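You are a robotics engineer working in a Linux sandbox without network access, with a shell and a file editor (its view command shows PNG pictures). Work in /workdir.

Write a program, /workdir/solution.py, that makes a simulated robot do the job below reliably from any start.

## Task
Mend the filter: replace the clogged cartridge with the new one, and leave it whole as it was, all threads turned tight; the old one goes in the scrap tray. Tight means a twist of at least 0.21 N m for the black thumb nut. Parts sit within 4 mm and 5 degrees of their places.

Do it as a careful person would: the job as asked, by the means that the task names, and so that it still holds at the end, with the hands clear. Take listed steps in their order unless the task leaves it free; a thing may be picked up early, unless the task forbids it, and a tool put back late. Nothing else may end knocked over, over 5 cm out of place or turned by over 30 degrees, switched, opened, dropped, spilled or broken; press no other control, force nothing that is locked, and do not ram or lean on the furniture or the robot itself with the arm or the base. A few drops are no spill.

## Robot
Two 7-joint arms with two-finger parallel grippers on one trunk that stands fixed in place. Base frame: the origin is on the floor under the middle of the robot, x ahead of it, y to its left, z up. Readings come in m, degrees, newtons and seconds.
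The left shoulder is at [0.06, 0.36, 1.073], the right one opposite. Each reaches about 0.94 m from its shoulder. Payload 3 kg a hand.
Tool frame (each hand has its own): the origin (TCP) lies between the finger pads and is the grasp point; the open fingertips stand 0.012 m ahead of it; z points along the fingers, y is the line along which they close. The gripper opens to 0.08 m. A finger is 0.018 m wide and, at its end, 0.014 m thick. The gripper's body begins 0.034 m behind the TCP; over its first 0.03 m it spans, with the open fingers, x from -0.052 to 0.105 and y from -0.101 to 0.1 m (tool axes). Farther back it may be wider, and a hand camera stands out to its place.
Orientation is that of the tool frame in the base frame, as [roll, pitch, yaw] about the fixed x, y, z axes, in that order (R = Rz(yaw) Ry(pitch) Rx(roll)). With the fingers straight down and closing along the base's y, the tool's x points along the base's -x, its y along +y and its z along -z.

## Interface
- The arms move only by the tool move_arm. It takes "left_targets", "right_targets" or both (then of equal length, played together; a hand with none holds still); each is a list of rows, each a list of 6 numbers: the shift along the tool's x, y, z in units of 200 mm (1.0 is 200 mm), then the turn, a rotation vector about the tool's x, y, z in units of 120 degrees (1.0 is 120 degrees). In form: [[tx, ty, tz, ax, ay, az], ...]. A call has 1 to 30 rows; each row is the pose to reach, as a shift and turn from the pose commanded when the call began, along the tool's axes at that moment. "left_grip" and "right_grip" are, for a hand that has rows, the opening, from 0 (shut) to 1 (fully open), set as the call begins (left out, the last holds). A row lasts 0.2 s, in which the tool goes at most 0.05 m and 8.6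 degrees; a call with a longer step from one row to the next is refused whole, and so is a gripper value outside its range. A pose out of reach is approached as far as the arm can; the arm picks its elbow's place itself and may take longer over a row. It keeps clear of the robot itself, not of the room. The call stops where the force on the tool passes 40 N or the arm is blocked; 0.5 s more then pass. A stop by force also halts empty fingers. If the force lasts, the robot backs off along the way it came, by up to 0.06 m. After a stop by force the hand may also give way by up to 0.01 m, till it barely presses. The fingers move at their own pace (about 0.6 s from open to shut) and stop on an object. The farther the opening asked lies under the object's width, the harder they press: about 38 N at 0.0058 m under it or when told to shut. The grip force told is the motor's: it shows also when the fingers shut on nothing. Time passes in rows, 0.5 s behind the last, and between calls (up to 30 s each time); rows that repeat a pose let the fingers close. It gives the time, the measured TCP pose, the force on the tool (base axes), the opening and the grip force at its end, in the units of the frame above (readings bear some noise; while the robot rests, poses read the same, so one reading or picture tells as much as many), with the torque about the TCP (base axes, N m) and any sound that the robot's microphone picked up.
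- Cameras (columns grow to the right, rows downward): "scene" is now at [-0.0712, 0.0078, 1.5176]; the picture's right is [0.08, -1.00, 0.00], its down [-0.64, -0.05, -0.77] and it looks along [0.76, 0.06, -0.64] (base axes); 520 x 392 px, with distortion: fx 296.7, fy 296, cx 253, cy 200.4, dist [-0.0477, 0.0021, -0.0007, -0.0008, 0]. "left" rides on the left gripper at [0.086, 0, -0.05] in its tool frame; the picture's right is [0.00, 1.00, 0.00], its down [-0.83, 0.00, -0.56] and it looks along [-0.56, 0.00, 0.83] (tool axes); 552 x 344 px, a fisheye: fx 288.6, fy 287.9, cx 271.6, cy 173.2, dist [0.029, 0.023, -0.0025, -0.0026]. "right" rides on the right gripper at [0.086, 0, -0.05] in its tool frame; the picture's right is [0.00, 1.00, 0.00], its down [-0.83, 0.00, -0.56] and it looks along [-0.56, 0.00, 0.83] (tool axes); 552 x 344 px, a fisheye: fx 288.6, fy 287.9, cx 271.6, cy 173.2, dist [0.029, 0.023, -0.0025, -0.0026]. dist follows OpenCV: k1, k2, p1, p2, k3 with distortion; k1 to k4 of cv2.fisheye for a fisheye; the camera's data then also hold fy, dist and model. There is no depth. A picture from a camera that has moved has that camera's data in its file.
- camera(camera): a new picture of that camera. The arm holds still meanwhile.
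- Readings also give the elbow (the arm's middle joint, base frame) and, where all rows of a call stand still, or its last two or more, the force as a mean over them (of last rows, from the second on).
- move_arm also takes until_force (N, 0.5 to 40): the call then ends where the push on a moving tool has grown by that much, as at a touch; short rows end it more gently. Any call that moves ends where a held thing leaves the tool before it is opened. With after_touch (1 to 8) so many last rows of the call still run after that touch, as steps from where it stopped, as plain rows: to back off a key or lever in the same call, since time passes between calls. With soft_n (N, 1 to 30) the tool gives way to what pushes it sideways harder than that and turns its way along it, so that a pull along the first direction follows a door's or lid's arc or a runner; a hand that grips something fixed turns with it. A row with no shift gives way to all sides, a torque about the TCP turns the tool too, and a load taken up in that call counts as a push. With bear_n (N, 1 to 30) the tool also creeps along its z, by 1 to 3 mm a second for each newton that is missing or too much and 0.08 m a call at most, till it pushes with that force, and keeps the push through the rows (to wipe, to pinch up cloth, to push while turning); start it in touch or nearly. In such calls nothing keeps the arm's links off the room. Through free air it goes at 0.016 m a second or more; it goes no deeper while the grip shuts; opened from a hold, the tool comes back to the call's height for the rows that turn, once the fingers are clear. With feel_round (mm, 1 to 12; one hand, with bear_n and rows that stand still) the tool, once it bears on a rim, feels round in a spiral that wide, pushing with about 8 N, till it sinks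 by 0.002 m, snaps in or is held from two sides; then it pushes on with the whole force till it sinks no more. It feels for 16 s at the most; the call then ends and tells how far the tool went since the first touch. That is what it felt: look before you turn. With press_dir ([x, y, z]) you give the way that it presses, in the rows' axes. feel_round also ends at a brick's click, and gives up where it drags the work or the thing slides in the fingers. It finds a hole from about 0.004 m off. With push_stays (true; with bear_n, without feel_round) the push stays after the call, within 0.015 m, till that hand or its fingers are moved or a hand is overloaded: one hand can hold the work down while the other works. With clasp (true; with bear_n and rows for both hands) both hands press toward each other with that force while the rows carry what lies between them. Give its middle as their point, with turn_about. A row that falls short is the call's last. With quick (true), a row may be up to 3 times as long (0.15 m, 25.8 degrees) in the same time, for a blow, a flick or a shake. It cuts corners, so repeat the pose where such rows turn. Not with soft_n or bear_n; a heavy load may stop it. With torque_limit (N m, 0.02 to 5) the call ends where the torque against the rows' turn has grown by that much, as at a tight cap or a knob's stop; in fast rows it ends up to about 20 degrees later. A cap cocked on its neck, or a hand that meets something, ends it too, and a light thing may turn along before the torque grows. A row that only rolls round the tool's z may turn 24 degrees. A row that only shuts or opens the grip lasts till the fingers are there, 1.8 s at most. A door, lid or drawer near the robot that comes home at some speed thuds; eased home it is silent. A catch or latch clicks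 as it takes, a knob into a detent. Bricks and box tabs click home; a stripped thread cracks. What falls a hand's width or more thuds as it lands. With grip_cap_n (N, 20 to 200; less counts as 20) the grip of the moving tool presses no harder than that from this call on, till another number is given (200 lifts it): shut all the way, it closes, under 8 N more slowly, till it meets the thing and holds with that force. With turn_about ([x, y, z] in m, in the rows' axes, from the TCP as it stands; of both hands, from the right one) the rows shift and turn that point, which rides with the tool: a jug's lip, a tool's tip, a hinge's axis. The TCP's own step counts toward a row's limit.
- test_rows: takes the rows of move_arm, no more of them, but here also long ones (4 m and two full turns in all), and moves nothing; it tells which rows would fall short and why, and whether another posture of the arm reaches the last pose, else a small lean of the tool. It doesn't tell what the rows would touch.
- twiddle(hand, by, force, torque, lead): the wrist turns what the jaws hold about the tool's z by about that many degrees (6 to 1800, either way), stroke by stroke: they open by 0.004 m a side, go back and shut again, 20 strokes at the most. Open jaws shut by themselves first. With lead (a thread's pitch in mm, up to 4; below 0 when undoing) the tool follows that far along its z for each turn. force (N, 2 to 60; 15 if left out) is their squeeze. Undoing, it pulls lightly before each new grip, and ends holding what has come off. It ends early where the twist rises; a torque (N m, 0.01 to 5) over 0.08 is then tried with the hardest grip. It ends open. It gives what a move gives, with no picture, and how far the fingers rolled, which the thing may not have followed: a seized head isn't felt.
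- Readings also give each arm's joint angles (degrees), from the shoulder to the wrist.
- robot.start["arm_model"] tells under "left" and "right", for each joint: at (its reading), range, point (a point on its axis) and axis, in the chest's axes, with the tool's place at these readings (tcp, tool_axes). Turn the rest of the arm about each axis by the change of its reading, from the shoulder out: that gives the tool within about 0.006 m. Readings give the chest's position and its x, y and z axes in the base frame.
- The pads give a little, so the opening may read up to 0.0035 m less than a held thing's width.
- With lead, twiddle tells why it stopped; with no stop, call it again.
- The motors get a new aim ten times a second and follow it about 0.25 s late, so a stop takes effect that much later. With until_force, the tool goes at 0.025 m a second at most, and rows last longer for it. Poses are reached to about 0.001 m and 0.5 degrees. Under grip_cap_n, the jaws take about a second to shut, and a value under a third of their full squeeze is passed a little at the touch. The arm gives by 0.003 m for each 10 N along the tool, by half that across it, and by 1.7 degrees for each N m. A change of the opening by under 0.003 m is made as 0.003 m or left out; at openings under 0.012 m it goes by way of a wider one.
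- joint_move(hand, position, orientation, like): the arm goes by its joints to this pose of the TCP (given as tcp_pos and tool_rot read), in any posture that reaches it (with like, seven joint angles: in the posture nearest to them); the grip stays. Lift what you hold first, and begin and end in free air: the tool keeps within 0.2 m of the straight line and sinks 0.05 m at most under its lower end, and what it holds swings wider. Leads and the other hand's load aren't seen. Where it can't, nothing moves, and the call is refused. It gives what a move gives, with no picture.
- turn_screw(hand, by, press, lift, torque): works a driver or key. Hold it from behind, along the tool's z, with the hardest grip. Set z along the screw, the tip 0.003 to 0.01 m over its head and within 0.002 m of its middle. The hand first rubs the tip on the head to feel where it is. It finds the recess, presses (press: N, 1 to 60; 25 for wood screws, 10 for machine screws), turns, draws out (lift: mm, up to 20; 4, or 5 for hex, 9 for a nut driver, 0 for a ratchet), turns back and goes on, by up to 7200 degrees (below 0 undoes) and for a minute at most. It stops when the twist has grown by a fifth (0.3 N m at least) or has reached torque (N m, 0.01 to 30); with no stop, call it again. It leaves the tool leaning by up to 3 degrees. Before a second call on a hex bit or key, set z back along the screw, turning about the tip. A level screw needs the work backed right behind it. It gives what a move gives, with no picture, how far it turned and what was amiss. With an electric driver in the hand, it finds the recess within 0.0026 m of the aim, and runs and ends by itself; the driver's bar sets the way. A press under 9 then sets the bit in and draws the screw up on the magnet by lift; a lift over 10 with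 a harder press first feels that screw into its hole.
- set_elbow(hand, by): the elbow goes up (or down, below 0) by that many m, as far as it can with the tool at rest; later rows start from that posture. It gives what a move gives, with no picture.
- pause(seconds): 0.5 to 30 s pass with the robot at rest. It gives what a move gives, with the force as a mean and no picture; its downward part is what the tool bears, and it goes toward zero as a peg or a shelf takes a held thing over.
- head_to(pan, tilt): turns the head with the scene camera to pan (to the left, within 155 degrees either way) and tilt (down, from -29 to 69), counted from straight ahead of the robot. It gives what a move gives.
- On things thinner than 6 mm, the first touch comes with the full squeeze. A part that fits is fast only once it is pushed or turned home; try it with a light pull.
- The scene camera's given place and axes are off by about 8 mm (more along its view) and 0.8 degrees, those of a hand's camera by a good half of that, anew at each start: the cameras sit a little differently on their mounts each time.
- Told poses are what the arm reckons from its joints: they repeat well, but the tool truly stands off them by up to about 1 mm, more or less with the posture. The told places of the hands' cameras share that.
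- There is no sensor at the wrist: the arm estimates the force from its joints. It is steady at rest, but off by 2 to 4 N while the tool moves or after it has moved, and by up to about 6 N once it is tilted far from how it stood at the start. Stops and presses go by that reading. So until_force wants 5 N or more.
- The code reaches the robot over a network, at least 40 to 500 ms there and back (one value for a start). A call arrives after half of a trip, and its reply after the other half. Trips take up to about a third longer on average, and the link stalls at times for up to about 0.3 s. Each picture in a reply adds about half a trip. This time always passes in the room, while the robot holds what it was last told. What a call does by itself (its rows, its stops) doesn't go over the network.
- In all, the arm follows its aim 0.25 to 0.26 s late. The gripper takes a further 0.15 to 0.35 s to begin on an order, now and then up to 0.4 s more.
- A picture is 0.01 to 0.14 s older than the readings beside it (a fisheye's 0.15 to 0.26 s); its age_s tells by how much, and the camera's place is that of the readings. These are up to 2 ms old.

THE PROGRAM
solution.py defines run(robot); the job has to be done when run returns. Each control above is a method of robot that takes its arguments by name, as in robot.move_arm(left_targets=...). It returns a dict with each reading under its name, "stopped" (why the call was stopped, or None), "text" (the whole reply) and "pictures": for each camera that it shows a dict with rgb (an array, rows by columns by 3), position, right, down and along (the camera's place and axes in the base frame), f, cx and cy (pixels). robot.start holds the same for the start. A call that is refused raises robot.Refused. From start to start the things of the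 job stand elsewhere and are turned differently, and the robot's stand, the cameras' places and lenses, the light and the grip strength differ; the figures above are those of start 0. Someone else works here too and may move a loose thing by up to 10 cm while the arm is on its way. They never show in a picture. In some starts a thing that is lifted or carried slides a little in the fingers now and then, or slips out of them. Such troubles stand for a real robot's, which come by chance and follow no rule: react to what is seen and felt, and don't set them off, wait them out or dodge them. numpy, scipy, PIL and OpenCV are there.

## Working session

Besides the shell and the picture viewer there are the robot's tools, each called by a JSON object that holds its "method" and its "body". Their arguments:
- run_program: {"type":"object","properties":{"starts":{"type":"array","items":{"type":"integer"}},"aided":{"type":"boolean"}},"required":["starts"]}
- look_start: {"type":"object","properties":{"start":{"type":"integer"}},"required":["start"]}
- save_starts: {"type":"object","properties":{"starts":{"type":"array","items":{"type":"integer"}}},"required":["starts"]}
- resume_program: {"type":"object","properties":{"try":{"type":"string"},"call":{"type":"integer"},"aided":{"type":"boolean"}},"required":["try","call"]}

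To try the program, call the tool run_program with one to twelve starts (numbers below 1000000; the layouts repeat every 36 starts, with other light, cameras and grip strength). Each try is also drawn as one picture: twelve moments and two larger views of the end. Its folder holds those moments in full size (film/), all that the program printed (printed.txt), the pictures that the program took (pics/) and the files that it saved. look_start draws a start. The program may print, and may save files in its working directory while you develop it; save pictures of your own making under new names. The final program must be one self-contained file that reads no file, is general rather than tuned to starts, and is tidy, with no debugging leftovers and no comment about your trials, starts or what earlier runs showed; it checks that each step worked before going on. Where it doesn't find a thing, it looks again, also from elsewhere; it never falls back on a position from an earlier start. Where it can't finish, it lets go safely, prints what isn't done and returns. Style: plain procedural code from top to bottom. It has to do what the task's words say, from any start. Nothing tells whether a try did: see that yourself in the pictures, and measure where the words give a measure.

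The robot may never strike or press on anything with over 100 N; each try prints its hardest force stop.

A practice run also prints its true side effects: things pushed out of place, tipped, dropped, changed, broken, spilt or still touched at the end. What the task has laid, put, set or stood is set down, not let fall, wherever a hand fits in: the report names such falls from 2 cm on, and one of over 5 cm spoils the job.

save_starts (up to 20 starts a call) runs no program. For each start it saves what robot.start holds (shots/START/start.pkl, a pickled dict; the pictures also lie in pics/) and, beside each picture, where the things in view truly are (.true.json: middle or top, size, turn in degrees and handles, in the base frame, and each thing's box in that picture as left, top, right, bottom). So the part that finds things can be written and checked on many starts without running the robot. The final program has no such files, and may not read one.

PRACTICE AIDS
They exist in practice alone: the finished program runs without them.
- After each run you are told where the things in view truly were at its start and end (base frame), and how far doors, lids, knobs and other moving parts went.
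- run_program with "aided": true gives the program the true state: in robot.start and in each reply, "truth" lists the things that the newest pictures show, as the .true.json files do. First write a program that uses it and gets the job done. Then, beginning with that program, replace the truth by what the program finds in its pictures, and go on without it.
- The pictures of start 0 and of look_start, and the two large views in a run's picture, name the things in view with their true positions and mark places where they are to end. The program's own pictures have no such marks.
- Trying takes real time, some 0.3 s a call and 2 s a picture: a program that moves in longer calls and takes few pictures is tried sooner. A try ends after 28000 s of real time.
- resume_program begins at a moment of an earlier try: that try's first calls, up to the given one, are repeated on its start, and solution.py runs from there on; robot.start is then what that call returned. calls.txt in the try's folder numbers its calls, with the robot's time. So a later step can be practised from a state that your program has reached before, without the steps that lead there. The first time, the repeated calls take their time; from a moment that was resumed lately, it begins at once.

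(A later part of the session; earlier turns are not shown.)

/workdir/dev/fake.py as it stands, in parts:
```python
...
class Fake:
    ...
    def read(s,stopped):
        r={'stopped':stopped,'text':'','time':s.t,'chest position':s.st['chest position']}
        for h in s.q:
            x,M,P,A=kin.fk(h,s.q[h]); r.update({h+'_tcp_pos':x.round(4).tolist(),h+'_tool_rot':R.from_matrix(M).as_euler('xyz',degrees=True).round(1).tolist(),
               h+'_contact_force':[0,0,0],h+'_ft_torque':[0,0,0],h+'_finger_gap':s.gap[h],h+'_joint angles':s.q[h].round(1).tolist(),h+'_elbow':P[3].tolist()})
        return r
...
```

```bash
cd /workdir && ls runs/011_start24; cat runs/011_start24/log.txt | cut -c1-220 | head -80; head -60 runs/011_start24/solution.py >/dev/null; tail -40 runs/011_start24/solution.py
```

```text
calls.txt
film
film.png
log.txt
pics
printed.txt
solution.py
open -3 0.35 0.36 55.5 0.0477 0.2 [] None []
open -3 0.29 0.29 58.4 0.0477 0.1 [] None []
open -3 0.29 0.29 61.6 0.0477 0.2 [] None []
open -3 0.27 0.27 64.4 0.0477 0.1 [] None []
open -3 0.26 0.26 67.6 0.0477 0.0 [] None []
open -3 0.24 0.24 70.4 0.0477 0.0 [] None []
open 3 0.11 0.1 67.6 0.0477 0.1 [] None []
open 3 0.13 0.13 64.6 0.0477 0.1 [] None []
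open 3 0.07 0.07 61.4 0.0477 0.0 [] None []
open 3 0.06 0.05 58.4 0.0477 0.0 [] None []
open 3 0.14 0.14 55.6 0.0477 0.1 [] None []
open 3 0.11 0.11 52.5 0.0477 0.1 [] None []
[{'name': 'black thumb nut', 'centre': [0.766, 0.1, 0.993], 'size': [0.032, 0.032, 0.018], 'yaw': -111.0, 'tilt': 0, 'foot_top_z': [0.984, 1.002]}]
shut 0 -0.02 0.22 52.6 0.0304 40.5 [(-111.0, 0.993), -90.0] None []
undo -3 0.12 0.16 55.1 0.0304 40.1 [(-109.0, 0.993), -90.0] None []
undo -3 -0.01 0.11 58.3 0.0304 39.6 [(-107.0, 0.993), -90.0] None []
undo -3 -0.05 0.01 61.4 0.0304 39.7 [(-104.0, 0.993), -90.0] None []
undo -3 -0.12 -0.08 64.3 0.0304 40.1 [(-101.0, 0.993), -90.0] None []
undo -3 -0.13 -0.04 67.3 0.0304 39.9 [(-98.0, 0.993), -90.0] None []
undo -3 -0.09 -0.04 70.3 0.0304 40.0 [(-95.0, 0.993), -90.0] None []
undo -3 0.03 0.04 73.6 0.0304 40.2 [(-92.0, 0.993), -90.0] None []
undo -3 0.13 0.15 76.5 0.0304 40.0 [(-89.0, 0.993), -90.0] None []
undo -3 0.15 0.18 79.2 0.0304 40.1 [(-86.0, 0.993), -90.0] None []
undo -3 0.15 0.15 82.2 0.0304 39.8 [(-83.0, 0.993), -90.0] None []
undo -3 0.17 0.18 85.2 0.0304 39.8 [(-80.0, 0.993), -90.0] None []
undo -3 0.19 0.2 88.3 0.0304 40.3 [(-77.0, 0.993), -90.0] None []
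undo -3 0.04 0.05 91.5 0.0304 40.1 [(-74.0, 0.993), -90.0] None []
undo -3 0.04 0.01 94.3 0.0304 39.8 [(-71.0, 0.993), -90.0] None []
do 3 0.09 0.1 91.7 0.0304 40.0 [(-73.0, 0.993), -90.0] None []
do 3 0.1 0.09 88.6 0.0304 40.3 [(-77.0, 0.993), -90.0] None []
do 3 0.09 0.09 85.4 0.0304 40.0 [(-80.0, 0.993), -90.0] None []
do 3 0.1 0.12 82.6 0.0304 39.6 [(-83.0, 0.993), -90.0] None []
do 3 0.24 0.23 79.7 0.0304 40.0 [(-85.0, 0.993), -90.0] None []
do 3 0.36 0.32 76.5 0.0304 40.1 [(-89.0, 0.993), -90.0] None []
do 3 0.37 0.32 73.7 0.0304 40.3 [(-91.0, 0.993), -90.0] None []
do 3 0.26 0.3 70.4 0.0304 40.3 [(-95.0, 0.993), -90.0] None []
do 3 0.2 0.2 67.7 0.0304 39.7 [(-97.0, 0.993), -90.0] None []
do 3 0.27 0.17 64.6 0.0304 40.7 [(-100.0, 0.993), -90.0] None []
do 3 0.33 0.29 61.7 0.0304 40.0 [(-103.0, 0.993), -90.0] None []
do 3 0.52 0.48 58.8 0.0304 39.9 [(-106.0, 0.993), -90.0] None []
do 3 0.53 0.48 55.8 0.0304 39.7 [(-109.0, 0.993), -90.0] None []
do 3 0.46 0.36 52.8 0.0304 40.4 [(-111.0, 0.993), -90.0] None []
do 3 0.44 0.54 49.9 0.0306 39.8 [(-114.0, 0.993), -91.0] None []
do 3 0.47 0.37 47.0 0.0306 39.4 [(-116.0, 0.993), -91.0] None []
do 3 0.68 0.68 43.9 0.0306 39.8 [(-119.0, 0.993), -91.0] None []
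do 3 0.7 0.71 41.0 0.0306 39.6 [(-121.0, 0.993), -91.0] None []
do 3 1.04 0.66 38.0 0.0306 39.9 [(-123.0, 0.993), -91.0] None []
do 3 0.77 0.67 34.9 0.0307 40.0 [(-124.0, 0.993), -91.0] None []
do 3 0.7 0.47 31.8 0.031 39.5 [(-124.0, 0.993), -91.0] None []
do 3 0.59 0.49 28.6 0.0312 40.2 [(-124.0, 0.993), -91.0] None []
do 3 0.46 0.37 25.8 0.0312 39.8 [(-124.0, 0.993), -91.0] None []
do 3 0.36 0.26 22.6 0.0312 40.2 [(-124.0, 0.993), -91.0] None []
do 3 0.09 0.03 19.6 0.031 40.2 [(-124.0, 0.993), -91.0] None []
do 3 0.1 -0.02 16.2 0.0307 39.7 [(-124.0, 0.993), -91.0] None []
do 3 0.22 0.08 13.2 0.0306 40.2 [(-124.0, 0.993), -91.0] None []
do 3 0.34 0.23 10.7 0.0306 40.1 [(-124.0, 0.993), -91.0] None []
do 3 0.53 0.12 8.1 0.0306 39.8 [(-125.0, 0.993), -91.0] None []
do 3 0.63 0.21 5.1 0.0307 40.4 [(-126.0, 0.993), -91.0] None []
do 3 0.51 0.55 1.8 0.0309 39.7 [(-126.0, 0.993), -91.0] None []
do 3 0.45 0.39 -1.0 0.031 40.1 [(-126.0, 0.993), -91.0] None []
do 3 0.48 0.25 -4.2 0.0312 39.6 [(-126.0, 0.993), -91.0] None []
do 3 0.47 0.15 -7.4 0.0312 40.1 [(-127.0, 0.993), -91.0] None []
do 3 0.45 0.19 -10.5 0.0312 39.8 [(-127.0, 0.993), -91.0] None []
do 3 0.32 -0.01 -13.5 0.031 39.7 [(-127.0, 0.993), -91.0] None []
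undo -3 -0.09 -0.14 -10.9 0.031 40.2 [(-126.0, 0.993), -91.0] None []
undo -3 -0.2 -0.11 -7.9 0.0312 40.1 [(-126.0, 0.993), -91.0] None []
undo -3 -0.02 -0.03 -4.6 0.0312 40.4 [(-125.0, 0.993), -91.0] None []
undo -3 0.09 0.05 -1.4 0.031 39.4 [(-125.0, 0.993), -91.0] None []
undo -3 0.03 0.16 1.4 0.031 39.9 [(-125.0, 0.993), -91.0] None []
undo -3 0.1 0.17 4.7 0.0307 40.1 [(-125.0, 0.993), -91.0] None []
rel 0 0.16 0.17 4.2 0.0557 0.1 [(-125.0, 0.993), -91.0] None []
import numpy as np
def run(robot):
    f=open("log.txt","w")
    def step(tag,d,grip=None,pic=True):
        k={} if grip is None else {"left_grip":grip}
        r=robot.move_arm(left_targets=[[0,0,0,0,0,d/120]]*3,**k)
        p=robot.pause(seconds=0.6)
        T=[]
        if pic:
            t=robot.camera(camera="left")["truth"]; t=t["things"] if isinstance(t,dict) else t
            T=[(x["yaw"],x["centre"][2]) if "nut" in x["name"] else x["yaw"] for x in t if "nut" in x["name"] or "base" in x["name"]]
            if tag=="shut": print([x for x in t if "nut" in x["name"]],file=f)
        print(tag,d,r["left_ft_torque"][2],p["left_ft_torque"][2],p["left_tool_rot"][2],p["left_finger_gap"],p["left_gripper_force"],T,r["stopped"],[l for l in r["text"].split("\n") if "sound" in l.lower()],file=f,flush=True)
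    for d in (-3,-3,-3,-3,-3,-3,3,3,3,3,3,3): step("open",d,pic=False)
    step("shut",0,0.0)
    for i in range(14): step("undo",-3)
    for i in range(36): step("do",3)
    for i in range(6): step("undo",-3)
    step("rel",0,0.7)
```

```bash
cd /workdir && grep -l -i "slipped" runs/0*/printed.txt; for d in runs/0*; do echo -n "$d: takes $(grep -c '> take' $d/log.txt 2>/dev/null) searches $(grep -c '> search' $d/log.txt 2>/dev/null) | "; tail -c 150 $d/printed.txt | tr '\n' ' '; echo; done 2>/dev/null | cut -c1-200
```

```text
runs/010_start21/printed.txt
runs/012_start55/printed.txt
runs/003_start2: takes  searches  | .09] gap 0.08 0.1 stop None  t 14.6 [0.6561, -0.0506, 0.9959] [-180.0, 44.9, -179.9] F [1.5, 1.4, -2.1] T [-0.09, -0.14, 0.05] gap 0.08 0.1 stop None 
runs/004_start1: takes  searches  | nut [0.716, -0.05, 0.995] -90.0 0 {}     water filter base [0.716, -0.05, 0.925] -90.0 0 {}     clear filter housing [0.716, -0.05, 0.929] -90.0 0 {} 
runs/005_start1: takes  searches  |  1.26] E [ 0.31 -0.31  1.27]       [('black thumb nut', [0.716, -0.05, 0.999], 140.0, 0)]      [('black thumb nut', [0.716, -0.05, 0.999], 140.0, 0)] 
runs/006_start1: takes  searches  |  1.26] E [ 0.31 -0.31  1.27]       [('black thumb nut', [0.716, -0.05, 1.045], -40.0, 0)]      [('black thumb nut', [0.716, -0.05, 1.045], -40.0, 0)] 
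runs/008_start0: takes  searches  |  [0.042, 0.04, 0.052], 'yaw': 4.0, 'tilt': 30, 'foot_top_z': [1.001, 1.074]} !! 179.7 ['heard: thud', 'stops so far: 1, the hardest at 40 N'] stopped 
runs/008_start10: takes  searches  | ut', [0.716, -0.05, 0.995], -88.0, 0), ('clogged cartridge', [0.751, 0.164, 0.88], -68.0, 0), ('water filter base', [0.716, -0.05, 0.925], -90.0, 0)] 
runs/008_start11: takes  searches  | humb nut', [0.716, 0.1, 0.993], 9.0, 0), ('clogged cartridge', [0.752, 0.314, 0.88], -74.0, 0), ('water filter base', [0.716, 0.1, 0.925], -90.0, 0)] 
runs/008_start12: takes  searches  | 79], 'size': [0.058, 0.057, 0.11], 'yaw': -102.0, 'tilt': 90, 'foot_top_z': [0.845, 0.913]} !! 278.0 ['stops so far: 5, the hardest at 40 N'] stopped 
runs/008_start14: takes  searches  | sc', [0.679, 0.245, 0.856], -62.0, 0)] !! SLID disc [ 0.004   0.015  -0.0092] gap 0.0 [0.6763 0.2299 0.8763] !! LOST disc [0.679 0.245 0.856] stopped 
runs/008_start16: takes  searches  | t', [0.716, -0.05, 0.994], -102.0, 0), ('clogged cartridge', [0.751, 0.164, 0.88], -69.0, 0), ('water filter base', [0.716, -0.05, 0.925], -90.0, 0)] 
runs/008_start17: takes  searches  | nut', [0.716, -0.05, 0.993], 17.0, 0), ('clogged cartridge', [0.751, 0.166, 0.88], -68.0, 0), ('water filter base', [0.716, -0.05, 0.925], -90.0, 0)] 
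runs/008_start3: takes  searches  | .2 ['stops so far: 4, the hardest at 41 N', 'stopped in row 3 (right hand): the arm was blocked; the commanded pose is now the measured one'] stopped 
runs/008_start4: takes  searches  | nut', [0.716, -0.05, 0.996], 104.0, 0), ('clogged cartridge', [0.75, 0.165, 0.88], -69.0, 0), ('water filter base', [0.716, -0.05, 0.925], -90.0, 0)] 
runs/008_start5: takes  searches  | b nut', [0.716, 0.05, 0.993], 18.0, 0), ('clogged cartridge', [0.752, 0.265, 0.88], -74.0, 0), ('water filter base', [0.716, 0.05, 0.925], -90.0, 0)] 
runs/008_start6: takes  searches  | b nut', [0.766, 0.05, 0.993], 39.0, 0), ('clogged cartridge', [0.801, 0.265, 0.88], -76.0, 0), ('water filter base', [0.766, 0.05, 0.925], -90.0, 0)] 
runs/008_start8: takes  searches  | nut', [0.716, -0.05, 0.993], 15.0, 0), ('clogged cartridge', [0.751, 0.165, 0.88], -68.0, 0), ('water filter base', [0.716, -0.05, 0.925], -90.0, 0)] 
runs/009_start0: takes 0 searches 1 | er is not mended: the left hand's camera does not make out the filter. On the rod: clogged cartridge, carbon block, sealing disc, housing, thumb nut. 
runs/009_start1: takes 11 searches 3 | The filter is mended. 
runs/009_start13: takes 0 searches 1 | r is not mended: the right hand's camera does not make out the filter. On the rod: clogged cartridge, carbon block, sealing disc, housing, thumb nut. 
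runs/009_start5: takes 12 searches 10 | The filter is not mended: the new cartridge could not be brought to its place. On the rod: nothing. 
runs/010_start0: takes 3 searches 0 | The filter is not mended: something is in the left hand's way. On the rod: clogged cartridge. 
runs/010_start13: takes 5 searches 0 | The filter is not mended: something is in the right hand's way. On the rod: nothing. 
runs/010_start19: takes 0 searches 0 | The filter is not mended: something is in the right hand's way. On the rod: clogged cartridge, carbon block, sealing disc, housing, thumb nut. 
runs/010_start21: takes 4 searches 0 | The carbon block slipped out of the fingers. The filter is not mended: the carbon block cannot be set down. On the rod: clogged cartridge. 
runs/010_start24: takes 10 searches 0 | The filter is mended. 
runs/010_start26: takes 3 searches 0 | The filter is not mended: the carbon block cannot be set down. On the rod: clogged cartridge. 
runs/010_start28: takes 1 searches 0 | The filter is not mended: something is in the right hand's way. On the rod: clogged cartridge, carbon block, sealing disc. 
runs/010_start35: takes 9 searches 0 | The filter is mended. 
runs/011_start24: takes 0 searches 0 | 
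runs/012_start36: takes 13 searches 2 | lter is not mended: the thumb nut does not turn down tight on the housing. On the rod: new cartridge, carbon block, sealing disc, housing, thumb nut. 
runs/012_start40: takes 12 searches 2 | The filter is mended. 
runs/012_start49: takes 16 searches 6 | lter is not mended: the thumb nut does not turn down tight on the housing. On the rod: new cartridge, carbon block, sealing disc, housing, thumb nut. 
runs/012_start54: takes 14 searches 2 | The filter is not mended: the new cartridge could not be brought to its place. On the rod: nothing. 
runs/012_start55: takes 13 searches 3 | lter is not mended: the thumb nut does not turn down tight on the housing. On the rod: new cartridge, carbon block, sealing disc, housing, thumb nut. 
runs/012_start57: takes 8 searches 8 | The filter is not mended: the housing could not be brought to its place. On the rod: clogged cartridge, carbon block, sealing disc, housing. 
runs/012_start62: takes 9 searches 1 | The filter is mended. 
runs/012_start64: takes 13 searches 3 | The filter is mended. 
runs/013_start62: takes  searches  | -107.8 gap45.0 T [0.09, -0.02, 0.13] F [0.4, 1.0, -0.2] 0.0 None [('mb nut', 153.0, [0.716, -0.05, 0.993]), ('r base', -90.0, [0.716, -0.05, 0.925])] 
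```

```bash
cd /workdir && python3 lg.py 012_start55 s | cut -c1-120 | head -90; cat runs/012_start55/printed.txt
```

```text
> survey #0 t0
 > chart (view,view,view,view) #8 t9
 > calibrate right #8 t9
 > calibrate left #21 t29
 > chart (view,view,view,view) #36 t53
 > chart (view,view,view,view) #36 t53
> unscrew left #36 t53
 > reach_nut left 1.002 #36 t53
 > park #57 t299
  > set_down [0.6413 -0.0896 0.8680] #57 t299
> carry housing park #62 t309
 > take housing right 0.015 #62 t309
 > park #77 t338
  > set_down [0.7923 -0.2854 0.9600] #77 t338
> carry disc park #82 t347
 > take disc left 0.015 #82 t347
 > park #95 t371
  > set_down [0.6567 0.1199 0.8620] #95 t371
> carry block park #100 t379
 > take block left 0.015 #100 t379
 > park #112 t402
  > set_down [0.6114 0.0600 0.8900] #112 t402
> carry old discard #117 t411
 > take old left 0.015 #117 t411
 > discard #130 t437
  > set_down [0.7497 0.2301 0.9060] #134 t441
  > in_tray old left #138 t449
> carry new thread_on #143 t451
 > take new right 0.015 #143 t451
 > thread_on #156 t473
  > aim_at_rod [1.7299 57.0000 0.0000] #156 t473
> carry block thread_on #170 t494
 > take block left 0.015 #170 t494
 > thread_on #183 t516
  > aim_at_rod [-1.7492 57.0000 0.0000] #183 t516
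> carry disc thread_on #194 t530
 > take disc left 0.015 #194 t530
 > thread_on #207 t552
  > aim_at_rod [-1.7146 50.0000 0.0000] #207 t552
> carry housing thread_on #219 t565
 > take housing right 0.015 #219 t565
 > thread_on #233 t588
  > aim_at_rod [1.7206 57.0000 0.0000] #233 t588
  ! aim_at_rod Slipped() #234 t590
 ! thread_on Slipped() #234 t590
 > recover #234 t590
  > search housing #236 t593
 > take housing right 0.015 #239 t595
 > thread_on #252 t615
  > aim_at_rod [1.7206 57.0000 0.0000] #252 t615
  > search base #263 t632
> carry nut thread_on #266 t636
 > take nut left 0.015 #266 t636
 > thread_on #281 t661
  > aim_at_rod [-1.7402 50.0000 0.0000] #281 t661
> tighten left #292 t673
 > reach_nut left 1.010 #292 t673
> unscrew left #320 t1167
 > reach_nut left 1.002 #320 t1167
 > park #341 t1450
  > set_down [0.6415 -0.0893 0.8680] #341 t1450
> carry housing park #348 t1463
 > take housing right 0.015 #348 t1463
 > park #364 t1493
  > set_down [0.7328 -0.1488 0.9600] #364 t1493
> carry housing thread_on #369 t1502
 > take housing right 0.015 #369 t1502
 > thread_on #380 t1520
  > aim_at_rod [1.7631 57.0000 0.0000] #380 t1520
  > search base #390 t1536
> carry nut thread_on #395 t1549
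 > take nut left 0.015 #395 t1549
 > thread_on #408 t1571
  > aim_at_rod [-1.6496 50.0000 0.0000] #408 t1571
> tighten left #419 t1584
 > reach_nut left 1.010 #419 t1584
> give_up #447 t2098
END t=2103 #449 t2103
The housing slipped out of the fingers.
The filter is not mended: the thumb nut does not turn down tight on the housing. On the rod: new cartridge, carbon block, sealing disc, housing, thumb nut.
```

```bash
cd /workdir && python3 lg.py 012_start40 s | cut -c1-100 | grep -v "lift\|set_down\|aim_at" | head -70; python3 lg.py 012_start49 s | cut -c1-100 | grep -v "lift\|set_down\|aim_at" | head -50
```

```text
> survey #0 t0
 > chart (view,view,view,view) #8 t8
 > calibrate left #8 t8
 > calibrate right #21 t28
 > chart (view,view,view,view) #36 t52
 > chart (view,view,view,view) #36 t52
> unscrew right #36 t52
 > reach_nut right 1.002 #36 t52
 > park #55 t297
> carry housing park #61 t312
 > take housing right 0.015 #61 t312
 > park #75 t339
> carry disc park #80 t348
 > take disc left 0.015 #80 t348
 > park #93 t369
> carry block park #98 t377
 > take block left 0.015 #98 t377
 > park #111 t401
> carry old discard #116 t410
 > take old left 0.015 #116 t410
 > discard #127 t435
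  > in_tray old left #135 t447
> carry new thread_on #140 t448
 > take new right 0.015 #140 t448
 > thread_on #152 t469
> carry block thread_on #162 t486
 > take block left 0.015 #162 t486
 > thread_on #174 t506
> carry disc thread_on #184 t520
 > take disc left 0.015 #184 t520
 > thread_on #197 t541
> carry housing thread_on #209 t555
 > take housing right 0.015 #209 t555
 > thread_on #222 t577
  > search base #234 t594
> carry nut thread_on #237 t598
 > take nut right 0.015 #237 t598
 > thread_on #249 t618
> tighten right #260 t630
 > reach_nut right 1.010 #260 t630
> unscrew right #288 t910
 > reach_nut right 1.002 #288 t910
 > park #307 t1140
> carry housing park #314 t1158
 > take housing right 0.015 #314 t1158
 > park #326 t1183
> carry housing thread_on #331 t1192
 > take housing right 0.015 #331 t1192
 > thread_on #344 t1211
  > search base #354 t1227
> carry nut thread_on #357 t1230
 > take nut right 0.015 #357 t1230
 > thread_on #370 t1252
> tighten right #383 t1266
 > reach_nut right 1.010 #383 t1266
END t=1530 #407 t1530
> survey #0 t0
 > chart (view,view,view,view) #8 t8
 > calibrate right #8 t8
 > calibrate left #21 t26
 > chart (view,view,view,view) #36 t48
 > chart (view,view,view,view) #36 t48
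> unscrew left #36 t48
 > reach_nut left 1.002 #36 t48
 > park #57 t287
> carry housing park #62 t295
 > take housing right 0.015 #62 t295
 > park #77 t322
> carry disc park #82 t332
 > take disc left 0.015 #82 t332
 > park #97 t353
> carry block park #102 t362
 > take block left 0.015 #102 t362
 > park #116 t383
> carry old discard #121 t391
 > take old left 0.015 #121 t391
 > discard #134 t414
  > in_tray old left #142 t425
> carry new thread_on #147 t426
 > take new right 0.015 #147 t426
 > thread_on #163 t449
> carry block thread_on #175 t467
 > take block left 0.015 #175 t467
 > thread_on #186 t485
> carry disc thread_on #199 t500
 > take disc left 0.015 #199 t500
 > thread_on #212 t518
> carry housing thread_on #225 t530
 > take housing right 0.015 #225 t530
 > thread_on #239 t550
  > search base #251 t568
> carry nut thread_on #256 t578
 > take nut left 0.015 #256 t578
 > thread_on #269 t596
> tighten left #283 t610
 > reach_nut left 1.010 #283 t610
> unscrew left #311 t1021
 > reach_nut left 1.002 #311 t1021
 > park #331 t1264
> carry housing park #336 t1273
 > take housing right 0.015 #336 t1273
  > search base #343 t1286
 > take housing right 0.015 #348 t1298
  > search base #354 t1309
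 > take housing right 0.015 #358 t1318
  > search base #364 t1329
```

```bash
cd /workdir && python3 lg.py 012_start55 n 226 266 | cut -c1-200; python3 lg.py 010_start21 n | grep -B12 -A8 "Slipped" | cut -c1-200 | head -50
```

```text
  #226 mv R rows=1 t=579 [0.7902 -0.2840 0.9956] h-32.8 l56.9 gap79.0 F [-4,0,0]
  #227 mv R rows=2 uf=14 t=582 [0.7898 -0.2830 0.9425] h-33.7 l57.0 gap79.0 F [-4,1,1]
  #228 mv R rows=1 t=582 [0.7896 -0.2832 0.9435] h-33.7 l57.0 gap79.0 F [-3,0,0]
  #229 mv R rows=1 t=583 [0.7895 -0.2842 0.9421] h-32.5 l57.3 gap79.0 F [-4,-1,2]
  #231 cam right   = fit housing [0.7926 -0.2853 0.9600] r28.99 err(0.6 -1.3)
  #232 mv R rows=1 grip=0.000 t=587 [0.7897 -0.2843 0.9424] h-31.9 l57.0 gap57.4 F [-4,0,1]
 < take True
 > lift
  #233 mv R rows=2 t=588 [0.7896 -0.2841 0.9579] h-32.0 l57.0 gap57.4 F [-3,1,-2]
 > thread_on
  > aim_at_rod [1.7206 57.0000 0.0000]
   #234 mv R rows=12 t=590 [0.6922 -0.1233 1.0410] h-12.8 l57.2 gap3.2 F [-4,0,1] STOP:r7 the held thing left the tooleasured one
  ! aim_at_rod Slipped()
 ! thread_on Slipped()
 > recover
  #235 mv R rows=1 grip=0.988 t=592 [0.6920 -0.1230 1.0410] h-12.9 l57.2 gap79.0 F [-4,2,1]
  #236 mv R rows=3 t=593 [0.6924 -0.1234 1.0862] h-12.9 l57.1 gap79.0 F [-4,0,0]
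  > search housing
   #237 mv R rows=5 t=595 [0.5582 -0.1236 1.0694] h-1.7 l57.2 gap79.0 F [-4,0,2]
   #239 cam right    = spot housing [0.7433 -0.2118 0.9600]  err(0.3 0.2)
  < search True
 > take housing right 0.015
  #240 mv R rows=11 t=599 [0.5211 -0.4402 1.1111] h-35.7 l56.9 gap79.0 F [-5,0,-2]
  #241 mv R rows=1 grip=0.988 t=600 [0.5212 -0.4399 1.1107] h-35.6 l56.9 gap79.0 F [-6,-1,-2]
  #242 mv R rows=12 t=603 [0.7402 -0.2112 0.9947] h-14.5 l56.9 gap79.0 F [-4,-2,-1]
  #244 cam right   = spot housing [0.7438 -0.2122 0.9600]  err(0.8 -0.2)
  #245 mv R rows=1 t=606 [0.7413 -0.2117 0.9949] h-15.6 l57.2 gap79.0 F [-4,-1,0]
  #246 mv R rows=2 uf=14 t=609 [0.7408 -0.2111 0.9435] h-14.3 l57.0 gap79.0 F [-3,1,0]
  #247 mv R rows=1 t=610 [0.7406 -0.2111 0.9422] h-14.9 l57.0 gap79.0 F [-3,0,1]
  #248 mv R rows=1 t=611 [0.7416 -0.2111 0.9434] h-14.3 l57.0 gap79.0 F [-5,0,1]
  #250 cam right   = fit housing [0.7438 -0.2123 0.9600] r29.00 err(0.8 -0.3)
  #251 mv R rows=1 grip=0.000 t=614 [0.7415 -0.2114 0.9432] h-14.3 l57.0 gap57.0 F [-5,0,2]
 < take True
 > lift
  #252 mv R rows=2 t=615 [0.7414 -0.2113 0.9590] h-14.3 l57.0 gap57.0 F [-3,0,0]
 > thread_on
  > aim_at_rod [1.7206 57.0000 0.0000]
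   #253 mv R rows=10 t=618 [0.6189 -0.0033 1.1048] h1.4 l56.8 gap57.0 F [-5,0,-1]
   #255 cam right    = fit housing [0.6218 -0.0036 1.1213] r28.95 err(0.8 -0.6)
   = fit base [0.7173 -0.0009 0.8675] r65.41 err(1.3 -0.9)
   #256 mv R rows=8 t=622 [0.7153 -0.0010 1.1049] h1.5 l57.2 gap57.0 F [-4,-1,1]
   #257 mv R rows=1 t=623 [0.7141 -0.0016 1.0970] h2.2 l57.2 gap57.0 F [-4,-1,0]
   #258 mv R rows=1 t=624 [0.7152 -0.0009 1.0975] h1.4 l56.7 gap57.0 F [-5,0,-1]
  < aim_at_rod True
  #259 mv R rows=5 uf=7 t=630 [0.7147 -0.0012 0.9674] h1.6 l57.2 gap57.0 F [-4,0,4]
  #260 mv R rows=1 grip=0.988 t=631 [0.7146 -0.0011 0.9653] h1.6 l57.2 gap79.0 F [-6,0,0]
  #261 mv R rows=4 t=632 [0.7143 -0.0011 1.0292] h1.7 l57.2 gap79.0 F [-4,-2,1]
  #263 cam right   = spot base None
  > search base
   #264 mv R rows=6 t=636 [0.5592 -0.0005 1.0702] h8.4 l56.8 gap79.0 F [-4,-1,1]
   #266 cam right    = spot base [0.7172 -0.0005 0.8675]  err(1.2 -0.5)
  < search True
 < thread_on True
> carry nut thread_on
 > take nut left 0.015
  #98 mv L rows=6 t=376 [0.7174 -0.0493 1.0345] h-19.6 l56.7 gap62.7 F [1,-2,-2]
  #100 cam left   = spot base [0.7163 -0.0491 0.8675]  err(0.3 0.9)
  #101 mv L rows=1 t=378 [0.7165 -0.0492 1.0338] h-20.2 l56.9 gap62.7 F [1,-1,-2]
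  #102 mv L rows=3 uf=14 t=382 [0.7163 -0.0485 0.9544] h-19.5 l57.2 gap62.7 F [1,-1,-1]
  #103 mv L rows=1 t=382 [0.7162 -0.0496 0.9546] h-20.1 l56.9 gap62.7 F [0,-2,-2]
  #104 mv L rows=1 t=383 [0.7173 -0.0484 0.9531] h-20.1 l57.1 gap62.7 F [2,-1,-1]
  #106 cam left   = fit block [0.7159 -0.0489 0.9660] r20.94 err(-0.1 1.1)
  = fit base [0.7161 -0.0489 0.8675] r65.53 err(0.1 1.1)
  #107 mv L rows=1 grip=0.000 t=386 [0.7171 -0.0493 0.9532] h-20.2 l57.2 gap39.7 F [0,-2,-1]
 < take True
 > lift
  #108 mv L rows=11 t=388 [0.7164 -0.0500 1.0074] h-20.2 l56.9 gap7.2 F [0,-4,-2] STOP:r8 the held thing left the tooleasured one
 ! lift Slipped()
 > recover
  #109 mv L rows=1 grip=0.787 t=389 [0.7168 -0.0489 1.0083] h-20.1 l57.0 gap63.2 F [2,-2,-1]
  #110 mv L rows=3 t=390 [0.7157 -0.0489 1.0533] h-20.1 l56.9 gap63.2 F [0,-2,-1]
 > take block left
  #111 mv L rows=1 grip=0.787 t=391 [0.7159 -0.0487 1.0530] h-20.0 l56.9 gap63.2 F [0,-2,-2]
  #112 mv L rows=1 t=392 [0.7174 -0.0489 1.0336] h-20.0 l57.0 gap63.2 F [1,-2,-1]
  #114 cam left   = spot base [0.7156 -0.0487 0.8675]  err(0.6 1.3)
  #115 mv L rows=1 t=394 [0.7153 -0.0490 1.0340] h-20.0 l57.0 gap63.2 F [2,-2,0]
```

```bash
cd /workdir && for d in runs/009* runs/010* runs/012*; do n=$(grep -c "< take False" $d/log.txt); [ $n -gt 0 ] && echo "$d: $n: $(grep -B30 '< take False' $d/log.txt | grep -E '= spot|> take' | tail -4 | tr -s ' ' | tr '\n' ';' | cut -c1-250)"; done; python3 - <<'EOF'
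import glob,re,numpy as np
for d in sorted(glob.glob('/workdir/runs/0[01]*')):
    try: L=open(d+'/log.txt').read()
    except: continue
    out=[]
    for n in ('new cartridge','tray','base'):
        P=np.array([[float(a),float(b)] for a,b in re.findall(r'= spot '+n+r' \[(\S+) (\S+) ',L)])
        if len(P): out.append('%s %.0f'%(n,1000*np.ptp(P,axis=0).max()))
    print(d[-12:],out)
EOF
```

```text
runs/009_start1: 1:  = spot base [0.7145 -0.0510 0.8675] err(-1.5 -1.0) 0.0s; > take housing right; = spot housing [0.7448 -0.3690 0.9600] err(-1.2 -1.0) 0.1s;
runs/010_start24: 1:  = spot base [0.7671 0.1008 0.8675] err(1.1 0.8); > take housing right; = spot housing [0.7272 -0.2385 0.9600] err(1.2 -0.5);
runs/012_start49: 4:  = spot base [0.7152 0.1017 0.8675] err(0.2 1.7); > take housing right 0.015; = spot base None ; = spot base [0.7151 0.1018 0.8675] err(0.1 1.8);
runs/012_start54: 10:  > take new cartridge right 0.015; = spot new cartridge [0.8688 -0.3171 0.9020] err(-1.2 -1.1); > take new cartridge right 0.015; = spot new cartridge [0.8686 -0.3165 0.9020] err(-1.4 -0.5);
runs/012_start57: 8:  = spot base [0.7157 -0.0502 0.8675] err(-0.3 -0.2); > take housing right 0.015; = spot base None ; = spot base [0.7157 -0.0500 0.8675] err(-0.3 0.0);
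s/009_start0 ['base 7']
s/009_start1 ['new cartridge 168', 'tray 50', 'base 8']
/009_start13 ['base 4']
s/009_start5 ['new cartridge 58', 'tray 18', 'base 5']
s/010_start0 ['new cartridge 2', 'tray 7', 'base 7']
/010_start13 ['new cartridge 2', 'tray 19', 'base 4']
/010_start19 ['new cartridge 2', 'tray 15', 'base 5']
/010_start21 ['new cartridge 1', 'tray 47', 'base 6']
/010_start24 ['new cartridge 1', 'tray 18', 'base 2']
/010_start26 ['new cartridge 2', 'tray 53', 'base 5']
/010_start28 ['new cartridge 3', 'tray 17', 'base 8']
/010_start35 ['new cartridge 2', 'tray 18', 'base 8']
/011_start24 []
/012_start36 ['new cartridge 158', 'tray 26', 'base 4']
/012_start40 ['new cartridge 2', 'tray 57', 'base 11']
/012_start49 ['new cartridge 3', 'tray 14', 'base 8']
/012_start54 ['new cartridge 3', 'tray 62', 'base 5']
/012_start55 ['new cartridge 184', 'tray 21', 'base 8']
/012_start57 ['new cartridge 2', 'tray 53', 'base 4']
/012_start62 ['new cartridge 1', 'tray 63', 'base 4']
/012_start64 ['new cartridge 208', 'tray 12', 'base 7']
```

```bash
cd /workdir && for d in 009_start1 009_start5 012_start36 012_start55 012_start64; do echo $d; grep "= spot new" runs/$d/log.txt | tr -s ' ' | cut -c22-90 | tr '\n' ';'; echo; done
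```

```text
009_start1
 [0.7334 -0.0225 0.9020] err(-40.6 165.5) 0.5s; [0.7717 -0.1886 0.9020] err(-2.3 -0.6) 0.5s; [0.7714 -0.1902 0.9020] err(-2.6 -2.2) 0.5s; [0.7713 -0.1903 0.9020] err(-2.7 -2.3) 0.7s; [0.7712 -0.1899 0.9020] err(-2.8 -1.9) 0.7s; [0.7710 -0.1897 0.9020] err(-3.0 -1.7) 0.7s; [0.7734 -0.1881 0.9020] err(-0.6 -0.1) 0.6s; [0.7734 -0.1887 0.9020] err(-0.6 -0.7) 0.7s; [0.7722 -0.1890 0.9020] err(-1.8 -1.0) 0.7s; [0.7733 -0.1889 0.9020] err(-0.7 -0.9) 0.7s; [0.7738 -0.1885 0.9020] err(-0.2 -0.5) 0.1s;
009_start5
 None 0.6s; [0.7214 -0.1725 0.9020] err(1.4 -1.5) 0.5s; None 0.6s; None 0.6s; None 0.7s; None 0.6s; [0.7209 -0.1727 0.9020] err(0.9 -1.7) 0.6s; [0.7197 -0.1732 0.9020] err(-0.3 -2.2) 0.6s; [0.7191 -0.1723 0.9020] err(-0.9 -1.3) 0.6s; [0.7195 -0.1729 0.9020] err(-0.5 -1.9) 0.5s; [0.7202 -0.1717 0.9020] err(0.2 -0.7) 0.1s; [0.6854 -0.1158 0.9020] err(0.4 -0.8) 0.1s; [0.6851 -0.1157 0.9020] err(0.1 -0.7) 0.1s; [0.6855 -0.1159 0.9020] err(0.5 -0.9) 0.1s; [0.6864 -0.1165 0.9020] err(0.4 -1.5) 0.0s; [0.6855 -0.1166 0.9020] err(0.5 -0.6) 0.1s; [0.6852 -0.1155 0.9020] err(0.2 -0.5) 0.1s; [0.6863 -0.1164 0.9020] err(0.3 -0.4) 0.1s;
012_start36
 [0.6903 -0.0033 0.9020] err(-116.7 156.7); None ; [0.8068 -0.1592 0.9020] err(-0.2 0.8); [0.8065 -0.1594 0.9020] err(-0.5 0.6); [0.8067 -0.1593 0.9020] err(-0.3 0.7); [0.8067 -0.1594 0.9020] err(-0.3 0.6); [0.8054 -0.1610 0.9020] err(-1.6 -1.0); [0.8055 -0.1609 0.9020] err(-1.5 -0.9); [0.8053 -0.1607 0.9020] err(-1.7 -0.7); [0.8052 -0.1608 0.9020] err(-1.8 -0.8); [0.8052 -0.1607 0.9020] err(-1.8 -0.7);
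012_start55
 None ; [0.6571 -0.0183 0.9020] err(-89.9 182.7); [0.7481 -0.2020 0.9020] err(1.1 -1.0); [0.7480 -0.2016 0.9020] err(1.0 -0.6); [0.7478 -0.2023 0.9020] err(0.8 -1.3); [0.7480 -0.2020 0.9020] err(1.0 -1.0); [0.7475 -0.2010 0.9020] err(0.5 -0.0); None ; None ; [0.7473 -0.2011 0.9020] err(0.3 -0.1); [0.7483 -0.2014 0.9020] err(1.3 -0.4);
012_start64
 [0.6575 0.0643 0.9020] err(-124.5 207.3); [0.7801 -0.1437 0.9020] err(-1.9 -0.7); [0.7832 -0.1434 0.9020] err(1.2 -0.4); [0.7831 -0.1433 0.9020] err(1.1 -0.3); [0.7828 -0.1432 0.9020] err(0.8 -0.2); [0.7828 -0.1434 0.9020] err(0.8 -0.4); [0.7827 -0.1435 0.9020] err(0.7 -0.5); [0.7826 -0.1439 0.9020] err(0.6 -0.9); [0.7824 -0.1435 0.9020] err(0.4 -0.5); [0.7826 -0.1437 0.9020] err(0.6 -0.7); [0.7821 -0.1426 0.9020] err(0.1 0.4);
```

```bash
cd /workdir && grep -n "spot new" runs/009_start5/log.txt | sed -n '11,12p'; awk 'NR>=1' runs/009_start5/log.txt | grep -n "" | sed -n "$(grep -n 'spot new' runs/009_start5/log.txt | sed -n '11p' | cut -d: -f1),+32p" | cut -c1-210 | sed 's/ J \[[^]]*\]//'
```

```text
253:  = spot new cartridge [0.7202 -0.1717 0.9020] err(0.2 -0.7) 0.1s
311:  = spot new cartridge [0.6854 -0.1158 0.9020] err(0.4 -0.8) 0.1s
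253:  = spot new cartridge [0.7202 -0.1717 0.9020] err(0.2 -0.7) 0.1s
254:  #160 mv R rows=1 t=476 [0.7204 -0.1717 0.9380] h27.5 l57.0 gap62.1 F [-1, 1, -1] 
255:  #161 mv R rows=2 until_force=14 t=478 [0.7203 -0.1711 0.8911] h27.6 l57.3 gap62.1 F [-1, 2, 1] 
256:  #162 mv R rows=1 t=479 [0.7206 -0.1723 0.8911] h28.1 l56.8 gap62.1 F [0, 2, 0] 
257:  #163 mv R rows=1 t=480 [0.7206 -0.1712 0.8912] h28.1 l57.0 gap62.1 F [-1, 2, 0] 
258:  #164 mv R rows=1 t=481 [0.7200 -0.1724 0.8913] h27.6 l57.4 gap62.1 F [0, 2, 0] 
259:  #166 cam right t=0
260:  = fit new cartridge ([0.7202 -0.1723 0.9020],0.378) err(0.2 -1.3) 0.0s
261:  #167 mv R rows=1 grip=0.000 t=484 [0.7198 -0.1722 0.8914] h27.6 l56.9 gap39.8 F [-1, 2, 0] 
262: < take True
263: > lift
264:  #168 mv R rows=2 t=485 [0.7200 -0.1721 0.9058] h27.6 l56.9 gap39.8 F [0, 1, -2] 
265: > thread_on
266:  > aim_at_rod 19.970
267:   #169 mv R rows=5 t=487 [0.7190 -0.1719 1.0531] h27.6 l56.9 gap39.8 F [-2, 3, -4] 
268:   #170 mv R rows=8 t=489 [0.6737 0.0328 1.0523] h19.8 l57.1 gap39.8 F [-1, 0, -2] 
269:   #172 cam right t=0
270:   = fit new cartridge ([0.6740 0.0315 1.0668],0.722) err(-1.0 -1.5) 0.0s
271:   = fit base ([0.7154 0.0482 0.8675],0.544) err(-0.6 -1.8) 0.0s
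272:   #173 mv R rows=4 t=492 [0.7146 0.0496 1.0487] h19.9 l57.1 gap39.8 F [2, 2, 0] 
273:   #174 mv R rows=1 t=493 [0.7148 0.0497 1.0418] h19.9 l57.0 gap39.8 F [-2, 3, 0] 
274:  < aim_at_rod True
275:  #175 mv R rows=5 until_force=7 t=499 [0.7152 0.0493 0.9152] h19.8 l57.1 gap39.8 F [0, 1, 0] STOP:stopped in row 5 (right hand): the force on the tool changed by as mu
276:  #176 mv R rows=3 bear_n=7 feel_round=4 press_dir=(-0.840,-0.003,0.543) t=516 [0.7151 0.0506 0.9150] h19.8 l57.2 gap39.8 F [-6, -6, 5] 
277:  #177 mv R rows=1 until_force=10 t=517 [0.7152 0.0506 0.9150] h20.0 l57.2 gap39.8 F [-6, -7, 15] 
278:  #178 mv R rows=1 until_force=10 t=518 [0.7156 0.0505 0.9150] h19.9 l57.3 gap39.8 F [-5, -6, 1] STOP:stopped in row 1 (right hand): the force on the tool changed by as
279:  #179 mv R rows=3 bear_n=7 feel_round=4 press_dir=(-0.842,-0.008,0.540) t=536 [0.7154 0.0504 0.9150] h20.7 l57.1 gap39.8 F [-1, -1, 6] 
280:  #180 mv R rows=1 until_force=10 t=536 [0.7154 0.0504 0.9150] h20.4 l57.1 gap39.8 F [0, -3, 15] 
281:  #181 mv R rows=1 until_force=10 t=538 [0.7154 0.0504 0.9151] h19.9 l56.8 gap39.8 F [-3, -2, 1] STOP:stopped in row 1 (right hand): the force on the tool changed by as
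282:  #182 mv R rows=3 bear_n=7 feel_round=4 press_dir=(-0.837,-0.004,0.548) t=543 [0.7144 0.0490 0.9152] h20.2 l57.1 gap39.8 F [0, 3, 1] STOP:stopped in row 3 (right hand)
283:  #183 mv R rows=1 until_force=10 t=544 [0.7144 0.0490 0.9151] h20.1 l57.2 gap39.8 F [-1, 2, 1] STOP:stopped in row 1 (right hand): the force on the tool changed by as 
284:  #184 mv R rows=18 t=548 [0.7152 0.0476 1.0511] h20.0 l56.8 gap39.8 F [0, 1, -2] 
285:  > park
```

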